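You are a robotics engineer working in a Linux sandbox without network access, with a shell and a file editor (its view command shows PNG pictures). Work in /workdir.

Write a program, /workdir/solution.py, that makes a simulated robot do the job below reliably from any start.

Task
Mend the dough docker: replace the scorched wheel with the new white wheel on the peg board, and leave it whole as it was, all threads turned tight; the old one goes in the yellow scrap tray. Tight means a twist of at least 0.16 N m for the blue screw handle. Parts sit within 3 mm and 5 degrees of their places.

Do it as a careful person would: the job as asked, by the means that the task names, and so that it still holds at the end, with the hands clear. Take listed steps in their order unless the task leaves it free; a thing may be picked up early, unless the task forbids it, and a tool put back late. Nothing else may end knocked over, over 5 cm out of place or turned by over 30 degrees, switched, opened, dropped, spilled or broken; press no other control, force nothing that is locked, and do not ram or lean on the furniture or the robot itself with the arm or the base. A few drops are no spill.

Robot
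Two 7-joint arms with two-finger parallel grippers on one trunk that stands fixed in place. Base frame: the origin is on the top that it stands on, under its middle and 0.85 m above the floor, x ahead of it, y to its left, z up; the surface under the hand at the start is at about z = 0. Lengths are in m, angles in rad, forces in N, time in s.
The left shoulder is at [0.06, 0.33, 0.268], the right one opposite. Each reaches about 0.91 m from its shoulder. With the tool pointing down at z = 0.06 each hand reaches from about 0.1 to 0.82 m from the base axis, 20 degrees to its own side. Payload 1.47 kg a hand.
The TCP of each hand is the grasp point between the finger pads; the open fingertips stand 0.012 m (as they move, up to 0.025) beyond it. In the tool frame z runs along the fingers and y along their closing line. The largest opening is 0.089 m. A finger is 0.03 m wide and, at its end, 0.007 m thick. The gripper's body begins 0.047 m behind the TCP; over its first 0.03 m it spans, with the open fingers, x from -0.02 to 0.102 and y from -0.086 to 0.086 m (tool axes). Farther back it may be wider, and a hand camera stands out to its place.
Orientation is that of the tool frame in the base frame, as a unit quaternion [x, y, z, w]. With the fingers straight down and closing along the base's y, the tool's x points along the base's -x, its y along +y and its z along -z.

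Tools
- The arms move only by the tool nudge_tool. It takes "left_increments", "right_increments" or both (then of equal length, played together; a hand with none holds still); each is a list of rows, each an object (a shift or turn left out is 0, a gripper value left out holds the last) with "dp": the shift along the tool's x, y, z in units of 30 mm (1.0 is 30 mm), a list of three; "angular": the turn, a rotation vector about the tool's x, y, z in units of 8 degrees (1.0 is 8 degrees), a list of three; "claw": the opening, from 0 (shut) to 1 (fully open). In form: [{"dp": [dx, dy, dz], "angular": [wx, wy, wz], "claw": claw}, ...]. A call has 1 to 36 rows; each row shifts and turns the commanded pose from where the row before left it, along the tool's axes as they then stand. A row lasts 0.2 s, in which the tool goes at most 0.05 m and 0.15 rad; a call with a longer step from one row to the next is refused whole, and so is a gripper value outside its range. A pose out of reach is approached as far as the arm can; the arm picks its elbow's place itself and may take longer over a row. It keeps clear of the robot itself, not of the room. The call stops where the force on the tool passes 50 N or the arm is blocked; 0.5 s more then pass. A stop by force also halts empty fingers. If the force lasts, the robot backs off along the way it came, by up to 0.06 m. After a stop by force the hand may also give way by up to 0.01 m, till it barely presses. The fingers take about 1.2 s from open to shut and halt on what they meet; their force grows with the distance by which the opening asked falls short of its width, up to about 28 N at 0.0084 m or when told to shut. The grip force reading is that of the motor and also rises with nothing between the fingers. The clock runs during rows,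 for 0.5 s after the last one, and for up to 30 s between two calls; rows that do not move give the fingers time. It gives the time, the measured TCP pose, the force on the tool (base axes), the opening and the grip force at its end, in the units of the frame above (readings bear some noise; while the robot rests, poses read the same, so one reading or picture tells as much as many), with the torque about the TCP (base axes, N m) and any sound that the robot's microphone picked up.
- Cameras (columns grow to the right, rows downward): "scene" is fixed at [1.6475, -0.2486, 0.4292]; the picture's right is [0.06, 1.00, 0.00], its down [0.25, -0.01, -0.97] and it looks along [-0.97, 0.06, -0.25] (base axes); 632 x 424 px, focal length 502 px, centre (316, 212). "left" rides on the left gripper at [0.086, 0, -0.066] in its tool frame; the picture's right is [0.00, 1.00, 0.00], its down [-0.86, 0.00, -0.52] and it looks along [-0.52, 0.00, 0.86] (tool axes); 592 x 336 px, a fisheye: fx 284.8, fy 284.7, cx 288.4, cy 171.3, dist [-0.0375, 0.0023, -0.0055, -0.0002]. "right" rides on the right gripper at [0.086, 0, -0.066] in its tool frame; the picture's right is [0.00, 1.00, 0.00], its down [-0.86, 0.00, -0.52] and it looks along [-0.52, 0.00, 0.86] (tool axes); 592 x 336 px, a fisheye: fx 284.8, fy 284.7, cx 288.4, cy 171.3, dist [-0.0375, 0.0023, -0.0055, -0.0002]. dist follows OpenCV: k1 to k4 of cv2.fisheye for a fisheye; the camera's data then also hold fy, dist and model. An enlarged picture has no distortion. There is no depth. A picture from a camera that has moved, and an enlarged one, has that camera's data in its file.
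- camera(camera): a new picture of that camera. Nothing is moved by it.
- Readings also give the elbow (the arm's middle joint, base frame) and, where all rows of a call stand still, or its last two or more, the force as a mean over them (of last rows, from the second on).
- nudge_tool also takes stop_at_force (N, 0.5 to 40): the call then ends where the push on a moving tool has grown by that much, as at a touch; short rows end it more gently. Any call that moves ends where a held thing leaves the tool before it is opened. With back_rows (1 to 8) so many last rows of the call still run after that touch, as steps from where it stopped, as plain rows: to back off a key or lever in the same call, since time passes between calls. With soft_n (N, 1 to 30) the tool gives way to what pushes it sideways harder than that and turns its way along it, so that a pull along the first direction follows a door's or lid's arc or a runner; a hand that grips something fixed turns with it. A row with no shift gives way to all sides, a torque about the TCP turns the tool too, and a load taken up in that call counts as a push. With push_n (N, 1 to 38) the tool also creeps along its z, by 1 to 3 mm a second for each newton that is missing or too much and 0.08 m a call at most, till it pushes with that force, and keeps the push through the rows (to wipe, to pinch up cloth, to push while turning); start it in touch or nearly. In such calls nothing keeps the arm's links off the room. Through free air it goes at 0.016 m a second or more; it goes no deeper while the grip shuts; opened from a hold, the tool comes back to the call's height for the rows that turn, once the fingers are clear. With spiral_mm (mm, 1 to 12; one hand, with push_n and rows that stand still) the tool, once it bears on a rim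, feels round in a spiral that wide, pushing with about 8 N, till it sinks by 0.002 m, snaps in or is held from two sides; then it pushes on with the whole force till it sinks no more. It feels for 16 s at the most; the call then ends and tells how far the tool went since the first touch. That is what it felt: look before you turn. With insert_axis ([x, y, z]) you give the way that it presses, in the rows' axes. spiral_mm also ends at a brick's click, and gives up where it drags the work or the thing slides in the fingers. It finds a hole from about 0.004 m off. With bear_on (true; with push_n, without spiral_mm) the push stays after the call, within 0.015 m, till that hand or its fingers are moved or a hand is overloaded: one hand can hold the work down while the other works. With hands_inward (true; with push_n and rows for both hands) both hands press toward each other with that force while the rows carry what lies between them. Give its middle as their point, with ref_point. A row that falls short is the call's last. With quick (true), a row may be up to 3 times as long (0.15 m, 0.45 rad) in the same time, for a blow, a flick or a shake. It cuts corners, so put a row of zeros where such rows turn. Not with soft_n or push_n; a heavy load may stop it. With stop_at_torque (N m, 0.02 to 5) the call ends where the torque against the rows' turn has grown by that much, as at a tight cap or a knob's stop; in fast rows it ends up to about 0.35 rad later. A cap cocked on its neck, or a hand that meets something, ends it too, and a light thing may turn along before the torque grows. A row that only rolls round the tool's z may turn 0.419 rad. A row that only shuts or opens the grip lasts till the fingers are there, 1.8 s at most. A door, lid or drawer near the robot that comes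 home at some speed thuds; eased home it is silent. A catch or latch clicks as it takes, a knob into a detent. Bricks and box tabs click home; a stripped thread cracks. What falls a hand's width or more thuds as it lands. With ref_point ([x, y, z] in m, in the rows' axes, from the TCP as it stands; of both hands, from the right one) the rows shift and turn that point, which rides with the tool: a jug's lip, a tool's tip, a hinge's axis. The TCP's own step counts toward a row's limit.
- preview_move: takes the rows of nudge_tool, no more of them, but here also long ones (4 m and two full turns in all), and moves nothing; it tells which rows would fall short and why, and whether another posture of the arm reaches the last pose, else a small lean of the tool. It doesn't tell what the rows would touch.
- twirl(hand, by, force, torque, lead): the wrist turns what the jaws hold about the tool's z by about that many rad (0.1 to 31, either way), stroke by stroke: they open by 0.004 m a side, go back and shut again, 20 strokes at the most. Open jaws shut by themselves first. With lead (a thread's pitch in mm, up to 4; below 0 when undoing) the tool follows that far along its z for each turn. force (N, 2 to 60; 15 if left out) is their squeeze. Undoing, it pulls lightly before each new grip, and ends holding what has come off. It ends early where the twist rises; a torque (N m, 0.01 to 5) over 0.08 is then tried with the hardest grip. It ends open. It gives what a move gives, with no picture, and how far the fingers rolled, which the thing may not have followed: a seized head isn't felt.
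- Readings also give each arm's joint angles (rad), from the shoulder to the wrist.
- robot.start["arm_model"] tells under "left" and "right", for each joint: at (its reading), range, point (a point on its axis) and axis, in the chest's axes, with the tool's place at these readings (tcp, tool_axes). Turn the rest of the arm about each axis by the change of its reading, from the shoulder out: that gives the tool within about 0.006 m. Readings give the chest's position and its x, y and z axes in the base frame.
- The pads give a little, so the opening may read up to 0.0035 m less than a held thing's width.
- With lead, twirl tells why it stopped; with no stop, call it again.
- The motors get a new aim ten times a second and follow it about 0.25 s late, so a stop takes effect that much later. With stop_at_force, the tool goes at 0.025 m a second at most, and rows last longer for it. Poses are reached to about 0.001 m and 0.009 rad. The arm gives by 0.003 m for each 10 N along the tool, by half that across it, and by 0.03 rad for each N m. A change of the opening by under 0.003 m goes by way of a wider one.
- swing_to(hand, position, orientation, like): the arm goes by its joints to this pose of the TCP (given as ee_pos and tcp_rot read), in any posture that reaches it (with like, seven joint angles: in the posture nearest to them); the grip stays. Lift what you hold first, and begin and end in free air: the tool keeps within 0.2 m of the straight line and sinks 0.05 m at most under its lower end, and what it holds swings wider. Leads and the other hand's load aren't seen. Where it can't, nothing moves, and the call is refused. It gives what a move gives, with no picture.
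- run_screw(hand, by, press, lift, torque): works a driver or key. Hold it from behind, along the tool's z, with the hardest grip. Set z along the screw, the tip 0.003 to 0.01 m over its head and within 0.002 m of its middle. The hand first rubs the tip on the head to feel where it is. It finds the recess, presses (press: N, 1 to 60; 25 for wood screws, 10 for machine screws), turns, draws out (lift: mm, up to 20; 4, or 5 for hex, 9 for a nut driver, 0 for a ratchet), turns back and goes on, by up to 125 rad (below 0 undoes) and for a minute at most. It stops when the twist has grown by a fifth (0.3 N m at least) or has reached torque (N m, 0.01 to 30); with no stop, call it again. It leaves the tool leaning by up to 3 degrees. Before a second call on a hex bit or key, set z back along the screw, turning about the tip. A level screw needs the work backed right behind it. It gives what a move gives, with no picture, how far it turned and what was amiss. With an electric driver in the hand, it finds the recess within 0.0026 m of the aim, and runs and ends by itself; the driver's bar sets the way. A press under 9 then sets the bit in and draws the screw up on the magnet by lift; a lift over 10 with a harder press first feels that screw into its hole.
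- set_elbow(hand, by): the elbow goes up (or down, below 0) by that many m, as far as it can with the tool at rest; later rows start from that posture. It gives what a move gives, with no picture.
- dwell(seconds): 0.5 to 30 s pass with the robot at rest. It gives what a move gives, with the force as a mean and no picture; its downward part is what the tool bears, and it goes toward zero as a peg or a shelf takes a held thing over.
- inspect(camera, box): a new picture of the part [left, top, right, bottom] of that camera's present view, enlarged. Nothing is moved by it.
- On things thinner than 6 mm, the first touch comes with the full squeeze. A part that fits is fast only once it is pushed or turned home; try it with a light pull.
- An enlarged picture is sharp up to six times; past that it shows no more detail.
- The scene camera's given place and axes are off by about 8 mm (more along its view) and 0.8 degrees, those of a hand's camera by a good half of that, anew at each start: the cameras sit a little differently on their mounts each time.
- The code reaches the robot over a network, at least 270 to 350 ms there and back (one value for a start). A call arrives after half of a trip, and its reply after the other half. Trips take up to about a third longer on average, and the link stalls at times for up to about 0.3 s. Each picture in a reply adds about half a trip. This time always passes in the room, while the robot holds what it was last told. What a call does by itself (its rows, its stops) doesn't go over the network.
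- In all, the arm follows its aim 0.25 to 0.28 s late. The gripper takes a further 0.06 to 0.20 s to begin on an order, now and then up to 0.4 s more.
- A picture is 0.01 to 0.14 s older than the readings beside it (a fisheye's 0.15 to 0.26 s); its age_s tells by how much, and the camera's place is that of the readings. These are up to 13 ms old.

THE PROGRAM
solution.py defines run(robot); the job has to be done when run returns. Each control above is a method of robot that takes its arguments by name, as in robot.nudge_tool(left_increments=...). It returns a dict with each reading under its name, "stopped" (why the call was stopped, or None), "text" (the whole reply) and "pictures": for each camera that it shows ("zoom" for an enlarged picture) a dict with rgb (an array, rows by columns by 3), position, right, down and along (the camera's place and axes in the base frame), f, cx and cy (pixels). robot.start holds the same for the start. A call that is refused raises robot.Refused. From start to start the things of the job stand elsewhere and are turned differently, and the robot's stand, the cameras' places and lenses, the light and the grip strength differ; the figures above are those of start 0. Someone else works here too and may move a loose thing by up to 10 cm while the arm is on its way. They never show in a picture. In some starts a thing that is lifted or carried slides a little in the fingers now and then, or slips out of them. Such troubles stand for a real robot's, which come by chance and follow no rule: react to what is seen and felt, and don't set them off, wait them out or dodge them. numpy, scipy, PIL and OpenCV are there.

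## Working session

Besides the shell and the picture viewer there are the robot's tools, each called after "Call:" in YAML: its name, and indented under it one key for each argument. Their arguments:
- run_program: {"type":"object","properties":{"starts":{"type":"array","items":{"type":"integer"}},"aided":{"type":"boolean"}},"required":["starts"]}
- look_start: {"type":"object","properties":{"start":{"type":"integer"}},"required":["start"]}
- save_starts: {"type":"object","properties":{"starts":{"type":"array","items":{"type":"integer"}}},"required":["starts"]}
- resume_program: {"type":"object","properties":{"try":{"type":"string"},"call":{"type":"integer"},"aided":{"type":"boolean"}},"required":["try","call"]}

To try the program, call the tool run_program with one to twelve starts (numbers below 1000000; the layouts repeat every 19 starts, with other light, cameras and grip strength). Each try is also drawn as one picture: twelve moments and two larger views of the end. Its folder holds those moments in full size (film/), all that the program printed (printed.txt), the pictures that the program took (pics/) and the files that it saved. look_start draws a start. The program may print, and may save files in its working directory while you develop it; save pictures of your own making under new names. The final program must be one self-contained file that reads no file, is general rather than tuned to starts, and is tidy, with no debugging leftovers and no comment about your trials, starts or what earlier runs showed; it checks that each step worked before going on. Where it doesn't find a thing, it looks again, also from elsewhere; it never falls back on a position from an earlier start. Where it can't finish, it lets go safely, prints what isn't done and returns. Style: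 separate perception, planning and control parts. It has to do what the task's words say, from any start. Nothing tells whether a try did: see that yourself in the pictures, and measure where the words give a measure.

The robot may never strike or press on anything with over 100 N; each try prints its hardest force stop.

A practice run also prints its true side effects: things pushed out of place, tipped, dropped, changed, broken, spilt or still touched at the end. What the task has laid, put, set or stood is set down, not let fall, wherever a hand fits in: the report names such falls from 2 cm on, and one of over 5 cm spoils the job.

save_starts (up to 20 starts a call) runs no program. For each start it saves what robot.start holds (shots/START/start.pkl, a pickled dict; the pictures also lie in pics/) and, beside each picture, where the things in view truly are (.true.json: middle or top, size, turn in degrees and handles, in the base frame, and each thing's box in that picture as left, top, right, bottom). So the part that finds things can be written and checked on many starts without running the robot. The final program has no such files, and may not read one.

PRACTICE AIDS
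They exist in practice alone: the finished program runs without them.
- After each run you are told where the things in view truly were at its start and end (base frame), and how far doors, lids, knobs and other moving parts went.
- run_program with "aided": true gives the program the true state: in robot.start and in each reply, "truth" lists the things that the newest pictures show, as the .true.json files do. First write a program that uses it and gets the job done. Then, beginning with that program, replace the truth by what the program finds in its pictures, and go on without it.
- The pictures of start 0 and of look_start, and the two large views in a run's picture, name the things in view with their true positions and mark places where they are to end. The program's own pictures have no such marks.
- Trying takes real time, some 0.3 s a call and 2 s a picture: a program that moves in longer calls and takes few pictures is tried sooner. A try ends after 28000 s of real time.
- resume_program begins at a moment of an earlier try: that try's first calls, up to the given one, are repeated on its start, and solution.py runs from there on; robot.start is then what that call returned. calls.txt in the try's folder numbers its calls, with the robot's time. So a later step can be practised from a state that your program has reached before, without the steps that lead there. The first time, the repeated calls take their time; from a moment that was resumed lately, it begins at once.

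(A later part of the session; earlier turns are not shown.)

```bash
cd /workdir; ls; ls dev dev/src; wc -l dev/src/*; cat dev/src/a_model.py
```

```text
dev
pics
runs
shots
solution.py
start0
tmp
dev:
P.py
base.py
ctl0.py
e1.py
e2.py
e3.py
e4.py
e5.py
lg.sh
mont.py
show.py
src
t1.py
t10.py
t2.py
t3.py
t4.py
t5.py
t6.py
t7.py
t8.py
t9.py

dev/src:
a_model.py
b_perception.py
c_planning.py
d_control.py
  241 dev/src/a_model.py
  399 dev/src/b_perception.py
  292 dev/src/c_planning.py
  136 dev/src/d_control.py
 1068 total
"""Mend the dough docker: swap its scorched wheel for the new one on the peg board.

The file has five parts: the model of the things, perception, planning, control, and the job that joins them.
Lengths are in m, angles in rad, forces in N; places are in the robot's base frame unless said otherwise.
"""
import itertools
import math
from collections import namedtuple
from dataclasses import dataclass, field

import cv2
import numpy as np
from scipy import ndimage
from scipy.spatial.transform import Rotation

# ======================================================================================================================
# Model: geometry, the docker's parts and the hand
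# ======================================================================================================================

DEG = math.pi / 180
TURN = 2 * math.pi
UP = np.array([0.0, 0.0, 1.0])


class Trouble(Exception):
    """A step has not worked."""


class Lost(Trouble):
    """A part is not in the hand, or not where it was thought to be."""


def rotation(vector):
    return Rotation.from_rotvec(vector).as_matrix()


def wrap(angle, period=TURN):
    return (angle + period / 2) % period - period / 2


def unit(vectors):
    return vectors / (np.linalg.norm(vectors, axis=-1, keepdims=True) + 1e-12)


def heading(vector):
    return math.atan2(vector[1], vector[0])


def level_distance(a, b):
    return np.linalg.norm(np.asarray(a)[..., :2] - np.asarray(b)[..., :2], axis=-1)


def at_height(point, z):
    return np.array([point[0], point[1], z])


def circle(radius, z, count):
    angles = np.arange(count) * TURN / count
    return np.column_stack([radius * np.cos(angles), radius * np.sin(angles), np.full(count, z)])


def square_grid(half, step):
    ticks = np.arange(-round(half / step), round(half / step) + 1) * step
    return np.array([[x, y, 0.0] for x in ticks for y in ticks])


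class Pose:
    """A rigid frame: its origin p and its axes, the columns of R."""

    def __init__(self, p, R):
        self.p, self.R = np.array(p, float), R

    @staticmethod
    def upright(p, yaw=0.0):
        return Pose(p, rotation(yaw * UP))

    @staticmethod
    def on_side(p, axis_heading):
        return Pose(p, rotation(axis_heading * UP) @ rotation([0, TURN / 4, 0]) @ rotation(TURN / 4 * UP))

    def __matmul__(self, other):
        return Pose(self.apply(other.p), self.R @ other.R)

    def apply(self, points):
        return points @ self.R.T + self.p

    def local(self, points):
        return (points - self.p) @ self.R

    def inverse(self):
        return Pose(-self.p @ self.R, self.R.T)

    def nudged(self, change, axes):
        """The frame shifted by change[:3] and turned about its origin by change[3:], both along the given axes."""
        return Pose(self.p + axes @ change[:3], rotation(axes @ change[3:]) @ self.R)

    @property
    def yaw(self):
        return heading(self.R[:, 0])

    @property
    def tilt(self):
        return math.acos(min(1.0, abs(self.R[2, 2])))


Colour = namedtuple('Colour', 'hue spread palest deepest')
GREY = Colour(0, 180, 0.0, 0.27)
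RED = Colour(3, 14, 0.28, 1.0)
BROWN = Colour(28, 11, 0.4, 1.0)
YELLOW = Colour(46, 10, 0.6, 1.0)
BLUE = Colour(218, 22, 0.34, 1.0)
SPIKES = 12
SPIKE_ROOT, SPIKE_END = 0.003, 0.0014
TRAY_BEND, TRAY_SLOPE = 0.012, 0.007


@dataclass(frozen=True)
class Shape:
    """A kind of thing. Its frame lies in its middle, with z along its bore."""
    radius: float
    height: float
    bore: float = 0.0
    chamfer: float = 0.001
    sides: int = 36
    spike_tip: float = 0.0
    colour: tuple = GREY
    length: float = 0.0

    @property
    def period(self):
        """The turn about its axis after which it looks the same; 0 for a round thing."""
        if self.length:
            return TURN / 2
        return TURN / SPIKES if self.spike_tip else TURN / self.sides if self.sides < 12 else 0.0

    @property
    def reach(self):
        return max(self.radius, self.spike_tip, math.hypot(self.radius, self.length / 2))

    @property
    def width(self):
        """What the jaws measure across it."""
        return 2 * self.reach * math.cos(self.period / 2)

    @property
    def corners(self):
        """The corners of its convex body, spikes left out."""
        top, edge = self.height / 2, self.chamfer
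        if self.length:
            bends = itertools.product(*[(TRAY_BEND - v, v - TRAY_BEND) for v in (self.length / 2, self.radius)], [0])
            return np.vstack([circle(r, z, 16) + bend for bend in bends
                              for r, z in ((TRAY_BEND, top - edge), (TRAY_BEND - TRAY_SLOPE, -top))])
        profile = [(self.radius - edge, top), (self.radius, top - edge)]
        return np.vstack([circle(r, sign * z, self.sides) for r, z in profile for sign in (1, -1)])


HANDLE = Shape(radius=0.015, height=0.074, sides=6, colour=BLUE)
COLLAR = Shape(radius=0.017, height=0.012, bore=0.0056)
SPACER = Shape(radius=0.013, height=0.012, bore=0.0056, colour=RED)
WHEEL = Shape(radius=0.020, height=0.0138, bore=0.0056, chamfer=0.0013, spike_tip=0.028)
SCORCHED = Shape(radius=0.020, height=0.0138, bore=0.0056, chamfer=0.0013, spike_tip=0.028, colour=BROWN)
TRAY = Shape(radius=0.05, length=0.12, height=0.025, colour=YELLOW)

# The docker stands upright in its holder. The stack is listed from the top, as far down as the fingers reach.
HANDLE_HEIGHT = 0.2665
STUD_TOP = 0.243
STACK = ((COLLAR, 0.221), (WHEEL, 0.2081), (SPACER, 0.1952), (WHEEL, 0.1823))
THREAD_PITCH = 0.00125
THREAD_TURNS = 5.5
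PEG_HEIGHT = 0.027
TRAY_FLOOR = 0.004


@dataclass(eq=False)
class Part:
    """A part of the docker: where it was last seen or put, and its seat on the spindle."""
    name: str
    shape: Shape
    pose: Pose
    seat: Pose = None
    loose: bool = False
    spikes: np.ndarray = field(default_factory=lambda: np.arange(SPIKES))

    @property
    def fallen(self):
        return self.pose.tilt > 45 * DEG


@dataclass(frozen=True, eq=False)
class Stance:
    """A pose of the tool with a level closing line. At pitch 0 it points down; more pitch lowers the camera's side."""
    p: np.ndarray
    yaw: float
    pitch: float = 0.0

    @staticmethod
    def of(pose):
        return Stance(pose.p, wrap(heading(pose.R[:, 1]) - TURN / 4), math.atan2(-pose.R[2, 0], -pose.R[2, 2]))

    @staticmethod
    def holding(point, in_tool, yaw, pitch=0.0):
        """The stance that brings a point of the tool's frame to the given point."""
        return Stance(point - Stance(point, yaw, pitch).pose.R @ in_tool, yaw, pitch)

    @property
    def pose(self):
        return Pose(self.p, rotation(self.yaw * UP) @ rotation([0, math.pi - self.pitch, 0]))

    def raised(self, by):
        return Stance(self.p + by * UP, self.yaw, self.pitch)

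    def toward(self, other, share):
        return Stance(self.p + share * (other.p - self.p), self.yaw + share * (other.yaw - self.yaw),
                      self.pitch + share * (other.pitch - self.pitch))


WIDEST = 0.089
PAD = 0.015


def fingertip(opening):
    """How far the fingertips stand beyond the TCP: they swing on links as they close."""
    return math.sqrt(0.055 ** 2 - (opening / 2 - 0.009) ** 2) - 0.03


def box_points(*sides):
    return np.array(list(itertools.product(*[np.linspace(a, b, 2 + int((b - a) / 0.025)) for a, b in sides])))


def finger_points(opening):
    tip, inside = fingertip(opening), opening / 2
    steps = ((tip - 0.016, tip, 0.008), (tip - 0.034, tip - 0.016, 0.016), (-0.047, tip - 0.034, 0.036))
    finger = np.vstack([box_points((-PAD, PAD), (inside, inside + thick), (back, front))
                        for back, front, thick in steps])
    return np.vstack([finger, finger * [1, -1, 1]])


BODY_POINTS = np.vstack([box_points((-0.02, 0.102), (-0.086, 0.086), (-0.077, -0.047)),
                         box_points((-0.042, 0.05), (-0.07, 0.07), (-0.16, -0.09)),
                         box_points((0.07, 0.125), (-0.04, 0.04), (-0.13, -0.08)),
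                         circle(0.055, -0.19, 12), circle(0.055, -0.24, 12), circle(0.055, -0.29, 12)])
```

```bash
cd /workdir; cat dev/src/b_perception.py
```

```text
# ======================================================================================================================
# Perception: pictures in, poses out
# ======================================================================================================================

Sighting = namedtuple('Sighting', 'pose quality')
FAIR, CLEAR = 0.45, 0.6
MOUNT_SLACK = np.array([0.005] * 3 + [0.5 * DEG] * 3)


class Camera:
    """A lens at a given pose. The error is that of the given pose: three shifts and three turns in its own axes."""

    def __init__(self, picture, error, given=None):
        self.lens = picture
        self.size = np.array(np.shape(picture['rgb'])[1::-1])
        axes = np.column_stack([picture[k] for k in ('right', 'down', 'along')])
        self.given = given or Pose(picture['position'], axes)
        self.correct(error)

    def correct(self, error):
        self.error = error
        self.camera = self.given.nudged(error, self.given.R)

    def pixels(self, points):
        lens = self.lens
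        x, y, z = np.moveaxis(self.camera.local(points), -1, 0)
        if lens.get('model') == 'fisheye':
            off_axis = np.hypot(x, y) + 1e-12
            angle = np.minimum(np.arctan2(off_axis, z), 1.35)
            scale = angle * np.polyval([*lens['dist'][::-1], 1.0], angle ** 2) / off_axis
        else:
            scale = 1 / np.maximum(z, 1e-6)
        return np.stack([lens['cx'] + lens['f'] * x * scale, lens['cy'] + lens.get('fy', lens['f']) * y * scale], -1)

    def shows(self, points, margin=3):
        uv = self.pixels(points)
        ahead = unit(self.camera.local(points))[..., 2] > math.cos(62 * DEG)
        return ahead & np.all((uv > margin) & (uv < self.size - margin), axis=-1)

    def density(self, point):
        """Pixels to the metre at that point."""
        across = unit(np.cross(point - self.camera.p, self.camera.R[:, 1]))
        return np.linalg.norm(self.pixels(point + 0.001 * across) - self.pixels(point)) / 0.001

    def box_round(self, shape, pose, margin):
        """A square of the picture that holds the thing and a margin round it."""
        uv = self.pixels(pose.apply(np.vstack([shape.corners, circle(shape.reach, 0.0, 12)])))
        half = int(np.clip(np.ptp(uv, axis=0).max() / 2 + margin * self.density(pose.p), 30, self.size.min() // 2))
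        middle = np.clip((uv.min(0) + uv.max(0)) / 2, half, self.size - half).astype(int)
        return [int(v) for v in (*(middle - half), *(middle + half))]


class View(Camera):
    """A picture with its camera."""

    def __init__(self, picture, error):
        super().__init__(picture, error)
        self.rgb = np.asarray(picture['rgb'], np.float32)
        self._smooth, self._grain = {}, {}

    def smooth(self, sigma):
        sigma = round(max(0.6, sigma), 1)
        if sigma not in self._smooth:
            self._smooth[sigma] = cv2.GaussianBlur(self.rgb, (0, 0), sigma)
        return self._smooth[sigma]

    def colours(self, points):
        return sample(self.smooth(1.0), self.pixels(points))

    def grain(self, sigma):
        """Edge strength from 0 to 1 with the doubled angle of the edge's normal, as one complex picture."""
        sigma = round(max(0.6, sigma) * 2) / 2
        if sigma not in self._grain:
            image = self.smooth(sigma)
            slope = (np.gradient(image, axis=1) + 1j * np.gradient(image, axis=0)) * max(1.0, sigma)
            self._grain[sigma] = (slope ** 2).mean(2) / ((abs(slope) ** 2).mean(2) + faint(image.mean(2)) ** 2)
        return self._grain[sigma]


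def faint(brightness):
    """The slope, in grey levels a pixel, below which a change is grain or shading and no edge."""
    return 1.2 + 0.012 * brightness


def sample(image, uv):
    where = [uv[..., 1], uv[..., 0]]
    return np.stack([ndimage.map_coordinates(image[..., k], where, order=1, mode='nearest') for k in range(3)], -1)


def has_colour(rgb, colour):
    hsv = cv2.cvtColor(np.float32(rgb).reshape(-1, 1, 3), cv2.COLOR_RGB2HSV).reshape(np.shape(rgb))
    return ((abs(wrap(hsv[..., 0] - colour.hue, 360)) <= colour.spread) & (hsv[..., 1] >= colour.palest)
            & (hsv[..., 1] <= colour.deepest) & (hsv[..., 2] > 14))


def strung(corners, spacing):
    """Evenly spaced points on a closed polygon, and its direction at each."""
    loop = np.vstack([corners, corners[:1]])
    sides = np.diff(loop, axis=0)
    marks = np.concatenate([[0], np.cumsum(np.linalg.norm(sides, axis=1))])
    along = np.arange(spacing / 2, marks[-1], spacing)
    side = np.searchsorted(marks, along) - 1
    directions = unit(sides[side])
    return loop[side] + directions * (along - marks[side])[:, None], directions


def contour(corners, eye):
    """Those corners of a convex body that bound it as seen from the eye, in order."""
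    along = unit(corners.mean(0) - eye)
    across = unit(np.cross(along, np.eye(3)[np.argmin(abs(along))]))
    rays = corners - eye
    flat = rays @ np.column_stack([across, np.cross(along, across)]) / (rays @ along)[:, None]
    return corners[cv2.convexHull(np.float32(flat), returnPoints=False).ravel()]


def behind_hub(shape, points, eye):
    probes = points[:, None] + unit(eye - points)[:, None] * np.linspace(0.001, 0.03, 20)[:, None]
    inside = (np.hypot(probes[..., 0], probes[..., 1]) < shape.radius) & (abs(probes[..., 2]) < shape.height / 2)
    return inside.any(1)


def spike_edges(shape, eye):
    """Points on the flanks of a wheel's spikes that the hub doesn't hide, their directions and their spike's number."""
    outward = circle(1.0, 0.0, SPIKES)
    aside = unit(np.cross(outward, eye - outward * shape.radius))
    root = np.array([outward * shape.radius + sign * SPIKE_ROOT * aside for sign in (1, -1)])
    end = np.array([outward * shape.spike_tip + sign * SPIKE_END * aside for sign in (1, -1)])
    shares = np.linspace(0.25, 0.85, 4)[:, None, None, None]
    points = root + shares * (end - root)
    directions = np.broadcast_to(unit(end - root), points.shape).reshape(-1, 3)
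    numbers = np.broadcast_to(np.arange(SPIKES), points.shape[:-1]).ravel()
    seen = ~behind_hub(shape, points.reshape(-1, 3), eye)
    return points.reshape(-1, 3)[seen], directions[seen], numbers[seen]


def outline(shape, eye, fine):
    """Points on the edges that a thing shows to the eye and their directions, all in the thing's frame."""
    spacing = 0.004 if shape.length else 0.0015
    face = math.copysign(shape.height / 2, eye[2])
    below = face - math.copysign(shape.chamfer, face)
    edges = [strung(contour(shape.corners, eye), spacing)]
    if shape.spike_tip:
        points, directions = edges[0]
        near_face = points[:, 2] * face > 0
        edges = [(points[near_face], directions[near_face]), spike_edges(shape, eye)[:2]]
    if shape.bore and abs(eye[2] - face) > 0.25 * np.linalg.norm(eye):
        edges.append(strung(circle(shape.bore + shape.chamfer, face, 36), spacing))
        rims = [(shape.radius - shape.chamfer, face, 1)]
        if fine:
            rims += [(shape.radius, below, 1), (shape.bore, below, -1)]
        for radius, z, side in rims:
            points, directions = strung(circle(radius, z, 36), spacing)
            seen = side * (points[:, :2] @ eye[:2]) > 0
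            edges.append((points[seen], directions[seen]))
    return np.vstack([e[0] for e in edges]), np.vstack([e[1] for e in edges])


def skin(shape, eye):
    """Points of a thing that show its own colour to the eye, in its frame."""
    if shape.bore and abs(eye[2]) > 0.4 * np.linalg.norm(eye):
        return circle((shape.radius + shape.bore) / 2, math.copysign(shape.height / 2, eye[2]), 12)
    return 0.6 * strung(contour(shape.corners, eye), shape.reach / 2)[0]


def traced(view, pose, points, directions):
    """Where edge points of a thing lie in the picture, and the edge's normal there."""
    uv = view.pixels(pose.apply(points))
    along = unit(view.pixels(pose.apply(points + 1e-4 * directions)) - uv)
    return uv, along @ np.array([[0.0, 1.0], [-1.0, 0.0]])


def agreement(view, uv, normals, sigma):
    """For each point, from -1 to 1: has the picture an edge there that runs the right way?"""
    grain = view.grain(sigma)
    column, row = (np.clip(np.rint(uv[..., k]).astype(int), 0, grain.shape[1 - k] - 1) for k in (0, 1))
    return (grain[row, column] * (normals[:, 0] - 1j * normals[:, 1]) ** 2).real


def best_shift(view, shape, pose, shifts, step):
    """Slides the thing's outline over the picture; gives the best of the shifted poses that has the right colour."""
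    eye = pose.local(view.camera.p)
    offsets = (view.pixels(pose.p + shifts) - view.pixels(pose.p))[:, None]
    coloured = has_colour(sample(view.smooth(1.0), view.pixels(pose.apply(skin(shape, eye))) + offsets), shape.colour)
    likely = np.flatnonzero((coloured.mean(1) > 0.5) & view.shows(pose.p + shifts))
    if not len(likely):
        return Sighting(pose, 0.0)
    uv, normals = traced(view, pose, *outline(shape, eye, fine=False))
    scores = agreement(view, uv + offsets[likely], normals, 0.5 * step * view.density(pose.p)).mean(1)
    return Sighting(Pose(pose.p + shifts[likely[scores.argmax()]], pose.R), scores.max())


def edge_matches(view, shape, pose, reach):
    """Seeks each outline point's edge along its normal, within reach; gives points, normals and the edges' pixels."""
    density = view.density(pose.p)
    points, directions = outline(shape, pose.local(view.camera.p), fine=density > 4000)
    uv, normals = traced(view, pose, points, directions)
    span, sigma = max(1.5, reach * density), max(0.7, 0.00012 * density)
    steps = np.arange(-math.ceil(span * 2) - 2, math.ceil(span * 2) + 3) / 2
    lines = uv[:, None] + normals[:, None] * steps[:, None]
    aside = normals[:, None, ::-1] * [1, -1] * max(1.0, 0.0004 * density)
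    profiles = np.mean([sample(view.smooth(sigma), lines + k * aside) for k in (-1, 0, 1)], axis=0)
    slopes = np.sqrt((np.gradient(profiles, 0.5, axis=1) ** 2).mean(2))
    before, here, after = slopes[:, :-2], slopes[:, 1:-1], slopes[:, 2:]
    peaks = (here >= before) & (here > after) & (here > faint(profiles.mean((1, 2)))[:, None])
    merit = peaks * np.sqrt(here) * np.exp(-(steps[1:-1] / span) ** 2)
    best = (np.arange(len(points)), merit.argmax(1))
    found = (merit[best] > 0) & view.shows(pose.apply(points))
    bend = np.minimum(before[best] - 2 * here[best] + after[best], -1e-6)
    offsets = steps[1:-1][best[1]] + 0.25 * (before[best] - after[best]) / bend
    return points[found], normals[found], (uv + normals * offsets[:, None])[found]


def align(views, shape, start, slack, axes=np.eye(3), calibrate=False, starts=None):
    """Fits a thing's outline to the edges in the views.

    The slack tells how far the pose may stray from the start: three shifts and three turns along the axes. With
    calibrate, the error of the views' camera is fitted too, and starts tell where each view seems to show the thing.
    """
    spread = np.concatenate([slack, MOUNT_SLACK * calibrate])
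    free = np.flatnonzero(spread)
    state, first_error = np.zeros(12), views[0].error

    def posed(values):
        if calibrate:
            for view in views:
                view.correct(first_error + values[6:] * spread[6:])
        return start.nudged(values[:6] * spread[:6], axes)

    def misses(values):
        pose = posed(values)
        return np.concatenate([((view.pixels(pose.apply(points)) - edges) * normals).sum(1) / density
                               for view, density, (points, normals, edges) in zip(views, densities, matches)])

    densities = [view.density(start.p) for view in views]
    fineness = max(0.00012, 0.35 / min(densities))
    for reach in (0.0015, 0.0015, 0.001, 0.0007, 0.0005, 0.0004):
        seen = starts or [posed(state)] * len(views)
        matches = [edge_matches(view, shape, pose, reach) for view, pose in zip(views, seen)]
        for sweep in range(3):
            miss = misses(state)
            slopes = np.column_stack([(misses(state + 1e-4 * np.eye(12)[k]) - miss) / 1e-4 for k in free])
            tolerance = 0.01 if starts and sweep < 2 else max(fineness, reach / 3)
            weights = 0.2 / (fineness ** 2 * (1 + (miss / tolerance) ** 2) ** 2)
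            state[free] -= np.linalg.solve(slopes.T @ (slopes * weights[:, None]) + np.eye(len(free)),
                                           slopes.T @ (miss * weights) + state[free])
        starts = None
    pose = posed(state)
    return Sighting(pose, min(likeness(view, shape, pose) for view in views))


def likeness(view, shape, pose):
    """How well the picture shows the thing's outline in that pose: 1 at best, about 0 by chance."""
    uv, normals = traced(view, pose, *outline(shape, pose.local(view.camera.p), fine=False))
    return float(agreement(view, uv, normals, 0.0003 * view.density(pose.p)).mean())


def sightings(view, shape, guesses, half, slack, axes=np.eye(3), count=3):
    """Seeks a thing up to half from each guess, in the plane of the first two axes; gives the best finds first."""
    step = min(0.0025, max(0.001, shape.reach / 25, 1.3 / view.density(guesses[0].p)))
    tile = min(half, 0.02)
    shifts = square_grid(tile, step) @ axes.T
    rough = []
    for offset in square_grid(half - tile, 2 * tile) @ axes.T:
        probes = guesses[0].p + offset + square_grid(tile + shape.reach, 0.004) @ axes.T
        if half == tile or worth_a_look(view, shape, probes):
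            rough += [best_shift(view, shape, Pose(guess.p + offset, guess.R), shifts, step) for guess in guesses]
    rough = sorted((found for found in rough if found.quality > 0.15), key=lambda found: -found.quality)
    chosen = []
    for found in rough:
        if len(chosen) < 2 * count and sum(np.linalg.norm(found.pose.p - c.pose.p) < 0.02 for c in chosen) < 2:
            chosen.append(found)
    return sorted((align([view], shape, found.pose, slack, axes) for found in chosen), key=lambda f: -f.quality)


def worth_a_look(view, shape, probes):
    probes = probes[view.shows(probes)]
    column, row = np.rint(view.pixels(probes)).astype(int).T
    return (len(probes) > 0 and np.count_nonzero(abs(view.grain(1.0)[row, column]) > 0.6) > 3
            and np.count_nonzero(has_colour(view.smooth(1.0)[row, column], shape.colour)) > 6)


def upright_guesses(shape, point):
    count = max(1, round(shape.period / max(0.1, 0.0035 / shape.reach)))
    return [Pose.upright(point, shape.period * k / count) for k in range(count)]


def fallen_guesses(shape, point):
    """The poses of a ring that stands on its rim, or of the handle on its side, on the table at that point."""
    count = round(math.pi * max(shape.height / 2, shape.reach) / 0.0035)
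    return [Pose.on_side(at_height(point, shape.width / 2), math.pi * k / count) for k in range(count)]


def shows_hole(view, shape, pose):
    """Has the face that a thing turns to the camera a hole in its middle?"""
    face = math.copysign(shape.height / 2, pose.local(view.camera.p)[2])
    middle, around = (view.colours(pose.apply(circle(r, face, 12))).sum(1) for r in (0.002, 0.0095))
    return abs(np.log((np.median(middle) + 5) / (np.median(around) + 5))) > 0.2


def like_before(pose, before):
    """The same pose of a thing that looks alike from both ends, with its axis the way that it pointed before."""
    return pose if pose.R[:, 2] @ before.R[:, 2] >= 0 else flipped(pose)


def flipped(pose):
    return Pose(pose.p, pose.R @ rotation([math.pi, 0, 0]))


def see_upright(view, shape, point, half, height_slack=0.002):
    """Things of that shape that stand or lie flat about as high as the point and up to half from it."""
    slack = [0.004, 0.004, height_slack, 0, 0, 0.1 * bool(shape.period)]
    return sightings(view, shape, upright_guesses(shape, point), half, slack)


def see_fallen(view, shape, point, half):
    return sightings(view, shape, fallen_guesses(shape, point), half, [0.004, 0.004, 0.002, 0, 0, 0.1])


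def see_near(view, shape, pose, half=0.004, depth=0.003):
    """The thing close to a pose, or a sighting of no quality."""
    sight = unit(pose.p - view.camera.p)
    across = unit(np.cross(sight, view.camera.R[:, 1]))
    axes = np.column_stack([across, np.cross(sight, across), sight])
    turns = [rotation(pose.R[:, 2] * shape.period * k / 6) for k in (range(-3, 3) if shape.period else [0])]
    guesses = [Pose(pose.p + sight * d, turn @ pose.R) for turn in turns
               for d in np.linspace(-depth, depth, 1 + 2 * round(depth / 0.003))]
    found = sightings(view, shape, guesses, half, [0.003] * 3 + [0.03] * 3, axes, count=2)
    return found[0] if found else Sighting(pose, 0.0)


def see_in_hand(view, shape, tool, expected):
    """The pose, in the tool's frame, of a thing between the pads, where it can only slide and swing."""
    sight = unit(expected.p - tool.local(view.camera.p))
    axes = tool.R @ np.column_stack([np.cross([0, 1, 0], sight), [0, 1, 0], sight])
    best = Sighting(tool @ expected, 0.0)
    for slide, swing in ((0.003, 0), (0.012, 4)):
        guesses = [best.pose.nudged(np.array([0, 0, d, 0, k * 0.003 / shape.reach, 0]), axes)
                   for d in np.arange(-slide, slide + 0.001, 0.003) for k in np.arange(-swing, swing + 0.1, 0.5)]
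        found = sightings(view, shape, guesses, slide, [0.003, 0.001, 0.003, 0.02, 0.05, 0.02], axes, count=2)
        if found and found[0].quality > CLEAR:
            return Sighting(tool.inverse() @ found[0].pose, found[0].quality)
    return Sighting(tool.inverse() @ found[0].pose, found[0].quality) if found else Sighting(expected, 0.0)


def calibrated(views, shape, pose, slack):
    """Fits the error of the views' camera, and the thing's pose within the slack, from a rough pose."""
    seen = [see_near(view, shape, pose, half=0.02, depth=0.021) for view in views]
    kept = [(view, found.pose) for view, found in zip(views, seen) if found.quality > FAIR]
    if len(kept) < 0.7 * len(views):
        return Sighting(pose, 0.0), views[0].error
    first = kept[0][1].yaw if slack[5] else pose.yaw
    starts = [Pose.upright(found.p, first + wrap(found.yaw - first, shape.period)) for _, found in kept]
    views = [view for view, _ in kept]
    return align(views, shape, Pose.upright(pose.p, first), slack, calibrate=True, starts=starts), views[0].error


def spikes_present(view, shape, pose):
    """The numbers of those spikes of a coloured wheel that are still there."""
    outward = circle(1.0, 0.0, SPIKES)
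    tips = np.array([outward * r for r in np.linspace(shape.spike_tip - 0.003, shape.spike_tip - 0.001, 3)])
    coloured = has_colour(view.colours(pose.apply(tips)), shape.colour).mean(0) > 0.5
    return np.flatnonzero(coloured & ~behind_hub(shape, tips[1], pose.local(view.camera.p)))


def looks_bare(view, points):
    """Which of these points of the table the picture shows as plain steel."""
    sharp, soft = view.smooth(0.8).mean(2), view.smooth(2.5).mean(2)
    plain = (abs(sharp - soft) < 2.5 + 0.02 * soft) & (soft > 30) & has_colour(view.smooth(1.0), GREY)
    bare = view.shows(points)
    column, row = np.rint(view.pixels(points[bare])).astype(int).T
    bare[bare.copy()] = ndimage.binary_erosion(plain)[row, column]
    return bare


class TableMap:
    """Where the table top has been seen bare."""
    STEP = 0.005

    def __init__(self):
        x, y = np.meshgrid(np.arange(0.0, 0.9, self.STEP), np.arange(-0.6, 0.6, self.STEP), indexing='ij')
        self.points = np.stack([x, y, np.zeros_like(x)], -1)
        self.bare = np.zeros(x.shape, bool)

    def add(self, view):
        bare = looks_bare(view, self.points)
        patches, count = ndimage.label(ndimage.binary_erosion(bare, iterations=3))
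        if count:
            widest = patches == 1 + np.argmax(np.bincount(patches.ravel())[1:])
            self.bare |= ndimage.binary_dilation(widest, iterations=4) & bare

    def block(self, point, radius):
        self.bare &= level_distance(self.points, point) > radius

    def open_places(self):
        """Bare points, a centimetre apart, and how far each is from anything else."""
        room = ndimage.distance_transform_edt(self.bare)[::2, ::2] * self.STEP
        return self.points[::2, ::2][room > 0], room[room > 0]
```

```bash
cd /workdir; cat dev/src/c_planning.py
```

```text
# ======================================================================================================================
# Planning: where a hand is to be, and which way it gets there
# ======================================================================================================================

Load = namedtuple('Load', 'part pose')
HOVER = 0.075
SWING_HEIGHT = 0.43


class Linkage:
    """The joints of one arm."""

    def __init__(self, model, chest):
        self.at, self.limits = np.array(model['at']), np.array(model['range'])
        self.points, self.axes = chest.apply(np.array(model['point'])), unit(np.array(model['axis']) @ chest.R.T)
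        self.tool = chest @ Pose(model['tcp'], np.array(model['tool_axes']).T)
        self.shoulder = self.points[0]
        self.sense = math.copysign(1, -self.axes[0, 2])

    def forward(self, joints):
        """The tool's pose, and a point on each joint's axis with that axis."""
        moved, points, axes = Pose.upright([0, 0, 0]), [], []
        for point, axis, turn in zip(self.points, self.axes, rotation(self.axes * (joints - self.at)[:, None])):
            points.append(moved.apply(point))
            axes.append(moved.R @ axis)
            moved = moved @ Pose(point - turn @ point, turn)
        return moved @ self.tool, np.array(points), np.array(axes)

    def bearing(self, point):
        return heading(point - self.shoulder)

    def twist(self, stance):
        """The last joint's angle in that stance, with the elbow up."""
        return wrap(self.sense * (stance.yaw - self.bearing(stance.p)) + math.pi)

    def yaw_for(self, point, twist):
        return self.bearing(point) + self.sense * (twist - math.pi)

    def solve(self, stance):
        """The joint angles for a stance with the elbow up, or None where it is out of easy reach."""
        goal, moving = stance.pose, [0, 1, 3, 4, 5, 6]
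        joints = np.array([-self.sense * self.bearing(stance.p), 0.2, 0, 1.3, 0, 1.1, self.twist(stance)])
        for _ in range(25):
            tool, points, axes = self.forward(joints)
            miss = np.concatenate([goal.p - tool.p, 0.3 * Rotation.from_matrix(goal.R @ tool.R.T).as_rotvec()])
            if np.linalg.norm(miss) < 0.001:
                easy = self.margins(joints).min() > 0.1 and joints[3] > 0.72
                return joints if easy else None
            slopes = np.hstack([np.cross(axes, tool.p - points), 0.3 * axes])[moving]
            change = np.linalg.solve(slopes @ slopes.T + 1e-4 * np.eye(6), slopes @ miss)
            joints[moving] += change / max(1.0, abs(change).max() / 0.4)
        return None

    def margins(self, joints):
        return np.minimum(joints - self.limits[:, 0], self.limits[:, 1] - joints)

    def forearm(self, joints):
        elbow, wrist = self.forward(joints)[1][[3, 5]]
        return np.linspace(elbow, wrist, 8)


class Scene:
    """What is known to stand on the table."""

    def __init__(self, shoulders):
        self.table = TableMap()
        self.robot = [(0.0, 0.0, 0.06, 0.6)] + [(*shoulder[:2], 0.075, 0.33) for shoulder in shoulders]
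        self.docker = self.tray = self.board = None
        self.parts = []

    def posts(self, but=None):
        """Everything as upright cylinders: x, y, radius and top."""
        posts = list(self.robot)
        if self.docker is not None:
            tiers = [(0.057, 0.012), (0.036, 0.095), (0.029, 0.215), (0.017, STUD_TOP)]
            posts += [(*self.docker[:2], radius, top) for radius, top in tiers]
        if self.board is not None:
            posts += [(*self.board[:2], 0.052, 0.012), (*self.board[:2], 0.011, 0.032)]
        if self.tray is not None:
            rim = strung(contour(TRAY.corners, 10 * UP), 0.02)[0]
            posts += [(x, y, 0.004, TRAY.height) for x, y, _ in self.tray.apply(rim)]
        for part in self.parts:
            if part is not but and (part.loose or part.shape is HANDLE):
                corners = part.pose.apply(part.shape.corners)
                radius = max(part.shape.reach, level_distance(corners, part.pose.p).max())
                posts.append((*part.pose.p[:2], radius, corners[:, 2].max()))
        return np.array(posts)

    def in_tray(self, point):
        x, y, _ = self.tray.local(point)
        return abs(x) < TRAY.length / 2 and abs(y) < TRAY.radius


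def gap(points, posts):
    """The least distance from the points to the posts; below 0 inside one."""
    aside = level_distance(points[:, None], posts[:, :2]) - posts[:, 2]
    above = points[:, None, 2] - posts[:, 3]
    outside = np.hypot(np.maximum(aside, 0), np.maximum(above, 0))
    return float(np.where(outside > 0, outside, np.maximum(aside, above)).min())


def load_points(load):
    shape = load.part.shape
    return load.pose.apply(np.vstack([shape.corners[::3], circle(shape.reach, 0.0, 12)]))


def lowest_point(stance, opening, load):
    return stance.pose.apply(np.vstack([finger_points(opening), load_points(load)]))[:, 2].min()


def grip_opening(part):
    """How wide the jaws are opened to pass over a part."""
    return 2 * part.shape.reach + 0.016


def firm_on_spikes(part, yaw):
    """Do jaws at that yaw meet a wheel's spikes equally far out on both sides, and opposite each other?"""
    tips = circle(part.shape.spike_tip, 0.0, SPIKES)[part.spikes] @ rotation((part.pose.yaw - yaw) * UP).T
    spans = [tips[side * tips[:, 1] > part.shape.width / 2 - 0.001, 0] for side in (1, -1)]
    return all(map(len, spans)) and min(map(max, spans)) - max(map(min, spans)) > -0.001


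def level_pitch(load):
    """The pitch at which a held part is upright; of a ring's two faces either may be up."""
    x, _, z = -load.pose.R[:, 2]
    pitch = math.atan2(x, z)
    return pitch if load.part.shape is HANDLE else wrap(pitch + 35 * DEG, math.pi) - 35 * DEG


class Planner:
    """Chooses stances and routes for one arm."""

    def __init__(self, linkage, scene):
        self.linkage, self.scene = linkage, scene

    def choose(self, options, opening, twist, part=None, lift=HOVER):
        """The cheapest of the (stance, cost) options that is in reach and has room, also from above; or None.

        The part is the one to be gripped or let go. The twist is that of the wrist now: less turning is better.
        """
        posts, fingers, ranked = self.scene.posts(but=part), finger_points(opening), []
        for stance, cost in options:
            pose, turned = stance.pose, self.linkage.twist(stance)
            body = pose.apply(BODY_POINTS)
            on_docker = self.scene.docker is not None and level_distance(stance.p, self.scene.docker) < 0.02
            room = 1.0 if on_docker else min(gap(body, posts), body[:, 2].min())
            if room > 0.004 and abs(turned) < 145 * DEG:
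                finger_room = 1.0 if on_docker else gap(pose.apply(fingers), posts)
                cost += 40 * max(0, 0.03 - room) + 100 * max(0, 0.008 - finger_room)
                ranked.append((cost + 0.1 * abs(turned - twist) + 0.5 * max(0, abs(turned) - 2), stance))
        for _, stance in sorted(ranked, key=lambda option: option[0]):
            joints = self.linkage.solve(stance)
            if joints is not None and self.linkage.solve(stance.raised(lift)) is not None:
                forearm = self.linkage.forearm(joints)
                if min(gap(forearm, posts[len(self.scene.robot):]), forearm[:, 2].min()) > 0.065:
                    return stance
        return None

    def outlook(self, point, distance, twist, opening=WIDEST, avoid=None):
        """A stance from which the camera sees the point about that far beyond the fingers; not near the yaw avoid."""
        options = [(Stance.holding(point, [ahead, 0, distance + back], yaw, pitch),
                    2 * abs(pitch) + 8 * back + 8 * abs(ahead + 0.02 * (distance > 0.2)))
                   for yaw in np.arange(0, TURN, 30 * DEG) for pitch in np.array([0, 20, -20]) * DEG
                   for back in (0, 0.08) for ahead in (0, -0.4 * distance)
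                   if avoid is None or abs(wrap(yaw - avoid)) > 80 * DEG]
        posts, fingers = self.scene.posts(), finger_points(opening)
        options = [option for option in options if gap(option[0].pose.apply(fingers), posts) > 0.03]
        return self.choose(options, opening, twist, lift=0.0)

    def grasp(self, part, twist, lean=0.0):
        """A stance in which the jaws shut on the part as it is now; lean is the pitch liked best."""
        shape, pose = part.shape, part.pose
        tip, options = fingertip(shape.width), []
        if part.fallen:
            handle, axis = shape is HANDLE, pose.R[:, 2]
            point = pose.p + axis * max(0, shape.height / 2 - 0.02)
            for yaw in heading(-axis) + np.array([0] if handle else [0, math.pi]):
                for pitch, cost in ((30, 0), (-52, 1)) if handle else ((15, 0), (0, 0.3), (-20, 1), (-40, 2)):
                    pitch *= DEG
                    overlap = min(0.009, (point[2] - 0.002 - PAD * abs(math.sin(pitch))) / math.cos(pitch))
                    options.append((Stance.holding(point, [0, 0, tip - max(0.002, overlap)], yaw, pitch), cost))
            return self.choose(options, grip_opening(part), twist, part)
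        depth = 0.012 - shape.height / 2 if shape is HANDLE else 0.002 - shape.height / 2 + tip
        step = shape.period if shape is HANDLE else 15 * DEG
        for k, yaw in enumerate(pose.yaw + np.arange(0, TURN - 0.01, step)):
            awkward = 0 if not shape.spike_tip else 0.6 * (k % 2 == 0) + 3 * (not firm_on_spikes(part, yaw))
            for pitch in np.array([0, 15, -15, -30] if part.loose else [0, 15]) * DEG:
                point, beyond = (pose.p - depth * UP, 0.0) if shape is HANDLE else (pose.p, depth)
                options.append((Stance.holding(point, [0, 0, beyond], yaw, pitch), awkward + 5 * abs(pitch - lean)))
        return self.choose(options, grip_opening(part), twist, part, HOVER if part.loose else 0.09)

    def setting(self, load, point, twist, yaws=None, slant=0.0):
        """A stance that holds the load upright at the point; with slant, a ring may be that much askew."""
        level = level_pitch(load)
        pitches = {float(np.clip(level + extra, -62 * DEG, 40 * DEG)) for extra in (0, slant / 2, slant, -slant)}
        options = []
        for pitch in (pitch for pitch in pitches if abs(pitch - level) <= max(slant, 4 * DEG) + 0.01):
            for yaw in np.arange(0, TURN, 15 * DEG) if yaws is None else yaws:
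                stance = Stance.holding(point, load.pose.p, yaw, pitch)
                sunk = max(0.0, -lowest_point(stance, load.part.shape.width, load))
                options.append((stance.raised(sunk), 5 * abs(pitch - level)))
        return self.choose(options, grip_opening(load.part), twist, load.part)

    def seating(self, load, twist):
        """The stance that holds the load in its seat, a wheel with its spikes in line with the others."""
        part, yaws = load.part, None
        if part.shape.spike_tip:
            held_yaw = (Stance(np.zeros(3), 0.0, level_pitch(load)).pose @ load.pose).yaw
            yaws = part.seat.yaw - held_yaw + np.arange(SPIKES) * part.shape.period
        return self.setting(load, part.seat.p, twist, yaws)

    def parking(self, load, twist, taker):
        """A free place on the table for the load, in reach of the taker's arm too, and the stance that puts it there."""
        scene, part = self.scene, load.part
        places, room = scene.table.open_places()
        tall = part.shape is HANDLE
        spare = np.minimum(room - 0.045, level_distance(places, scene.docker) - (0.2 if tall else 0.15))
        others = [(other.pose.p, 0.15 if tall or other.shape is HANDLE else 0.085)
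                  for other in scene.parts if other.loose and other is not part]
        others += [(scene.board, 0.11), (scene.tray.p, 0.14)] + [(post, 0.22) for post in scene.robot]
        for point, distance in others:
            spare = np.minimum(spare, level_distance(places, point) - distance)
        stretch = np.maximum(0, level_distance(places, taker.shoulder) - 0.55)
        costs = level_distance(places, scene.docker) - 0.8 * np.minimum(room, 0.1) + 2 * stretch - 8 * spare.clip(None, 0)
        for _ in range(25):
            place = at_height(places[costs.argmin()], part.shape.height / 2)
            stance = self.setting(load, place, twist, slant=0.0 if tall else 40 * DEG * (abs(level_pitch(load)) > 0.6))
            if stance and room[costs.argmin()] > 0.03:
                return place, stance
            costs[level_distance(places, place) < 0.04] = np.inf
        raise Trouble(f'there is no free place for the {part.name}')

    def unwrapped(self, start, twist, goal):
        """The goal with the yaw that the wrist comes to without passing its end."""
        swing = wrap(self.linkage.bearing(goal.p) - self.linkage.bearing(start.p))
        rough = start.yaw + swing + self.linkage.sense * (self.linkage.twist(goal) - twist)
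        return Stance(goal.p, rough + wrap(goal.yaw - rough), goal.pitch)

    def route(self, start, goal, opening, load):
        """The shortest way, as stances, that keeps the hand and its load off everything known."""
        posts = self.scene.posts(but=load and load.part)
        hand = np.vstack([BODY_POINTS, finger_points(opening)] + ([load_points(load)] if load else []))

        def room(stance):
            points = stance.pose.apply(hand)
            return min(gap(points, posts), points[:, 2].min())

        def narrowest(stances):
            legs = [(a, b, 1 + int(np.linalg.norm(b.p - a.p) / 0.02 + turn_between(a, b) / 0.2))
                    for a, b in zip(stances, stances[1:])]
            return min(room(a.toward(b, (k + 1) / count)) for a, b, count in legs for k in range(count))

        def lifted(share, z):
            between = start.toward(goal, share)
            return between.raised(z - between.p[2])

        heights = [z for z in (start.p[2], goal.p[2], 0.16, 0.23, 0.3, 0.36, 0.42) if z >= min(start.p[2], goal.p[2])]
        routes = [[start, goal]] + [[start, lifted(up, z), lifted(down, z), goal]
                                    for z in heights for up in (0, 0.3, 0.5) for down in (1, 0.7, 0.5)]
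        routes.sort(key=lambda stances: sum(np.linalg.norm(b.p - a.p) for a, b in zip(stances, stances[1:])))
        enough, best = min(0.03, room(start), room(goal)) - 0.002, (-1.0, None)
        for stances in routes:
            clear = narrowest(stances)
            if clear > best[0] and all(self.in_reach(stance) for stance in stances[1:-1]):
                best = (clear, stances)
                if clear >= enough:
                    break
        if best[0] < min(0.005, enough):
            raise Trouble('there is no free way for the hand')
        return best[1][1:]

    def in_reach(self, stance):
        """Can the arm reach the stance, leaving aside how the wrist is twisted?"""
        return any(self.linkage.solve(Stance(stance.p, stance.yaw + turn, stance.pitch)) is not None
                   for turn in (0, 0.3, -0.3))

    def perch(self, point):
        """A stance high up and toward the point, where the arm can change its posture freely."""
        away = at_height(point - self.linkage.shoulder, 0.0)
        p = at_height(self.linkage.shoulder + unit(away) * np.clip(np.linalg.norm(away), 0.3, 0.53), SWING_HEIGHT)
        return Stance(p, self.linkage.yaw_for(p, -90 * DEG))

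    def rest(self):
        """A stance beside the work, out of the other arm's way."""
        p = at_height(self.linkage.shoulder + [0.2, math.copysign(0.03, self.linkage.shoulder[1]), 0], SWING_HEIGHT)
        return Stance(p, self.linkage.yaw_for(p, -125 * DEG))


def turn_between(a, b):
    return math.hypot(b.yaw - a.yaw, b.pitch - a.pitch)
```

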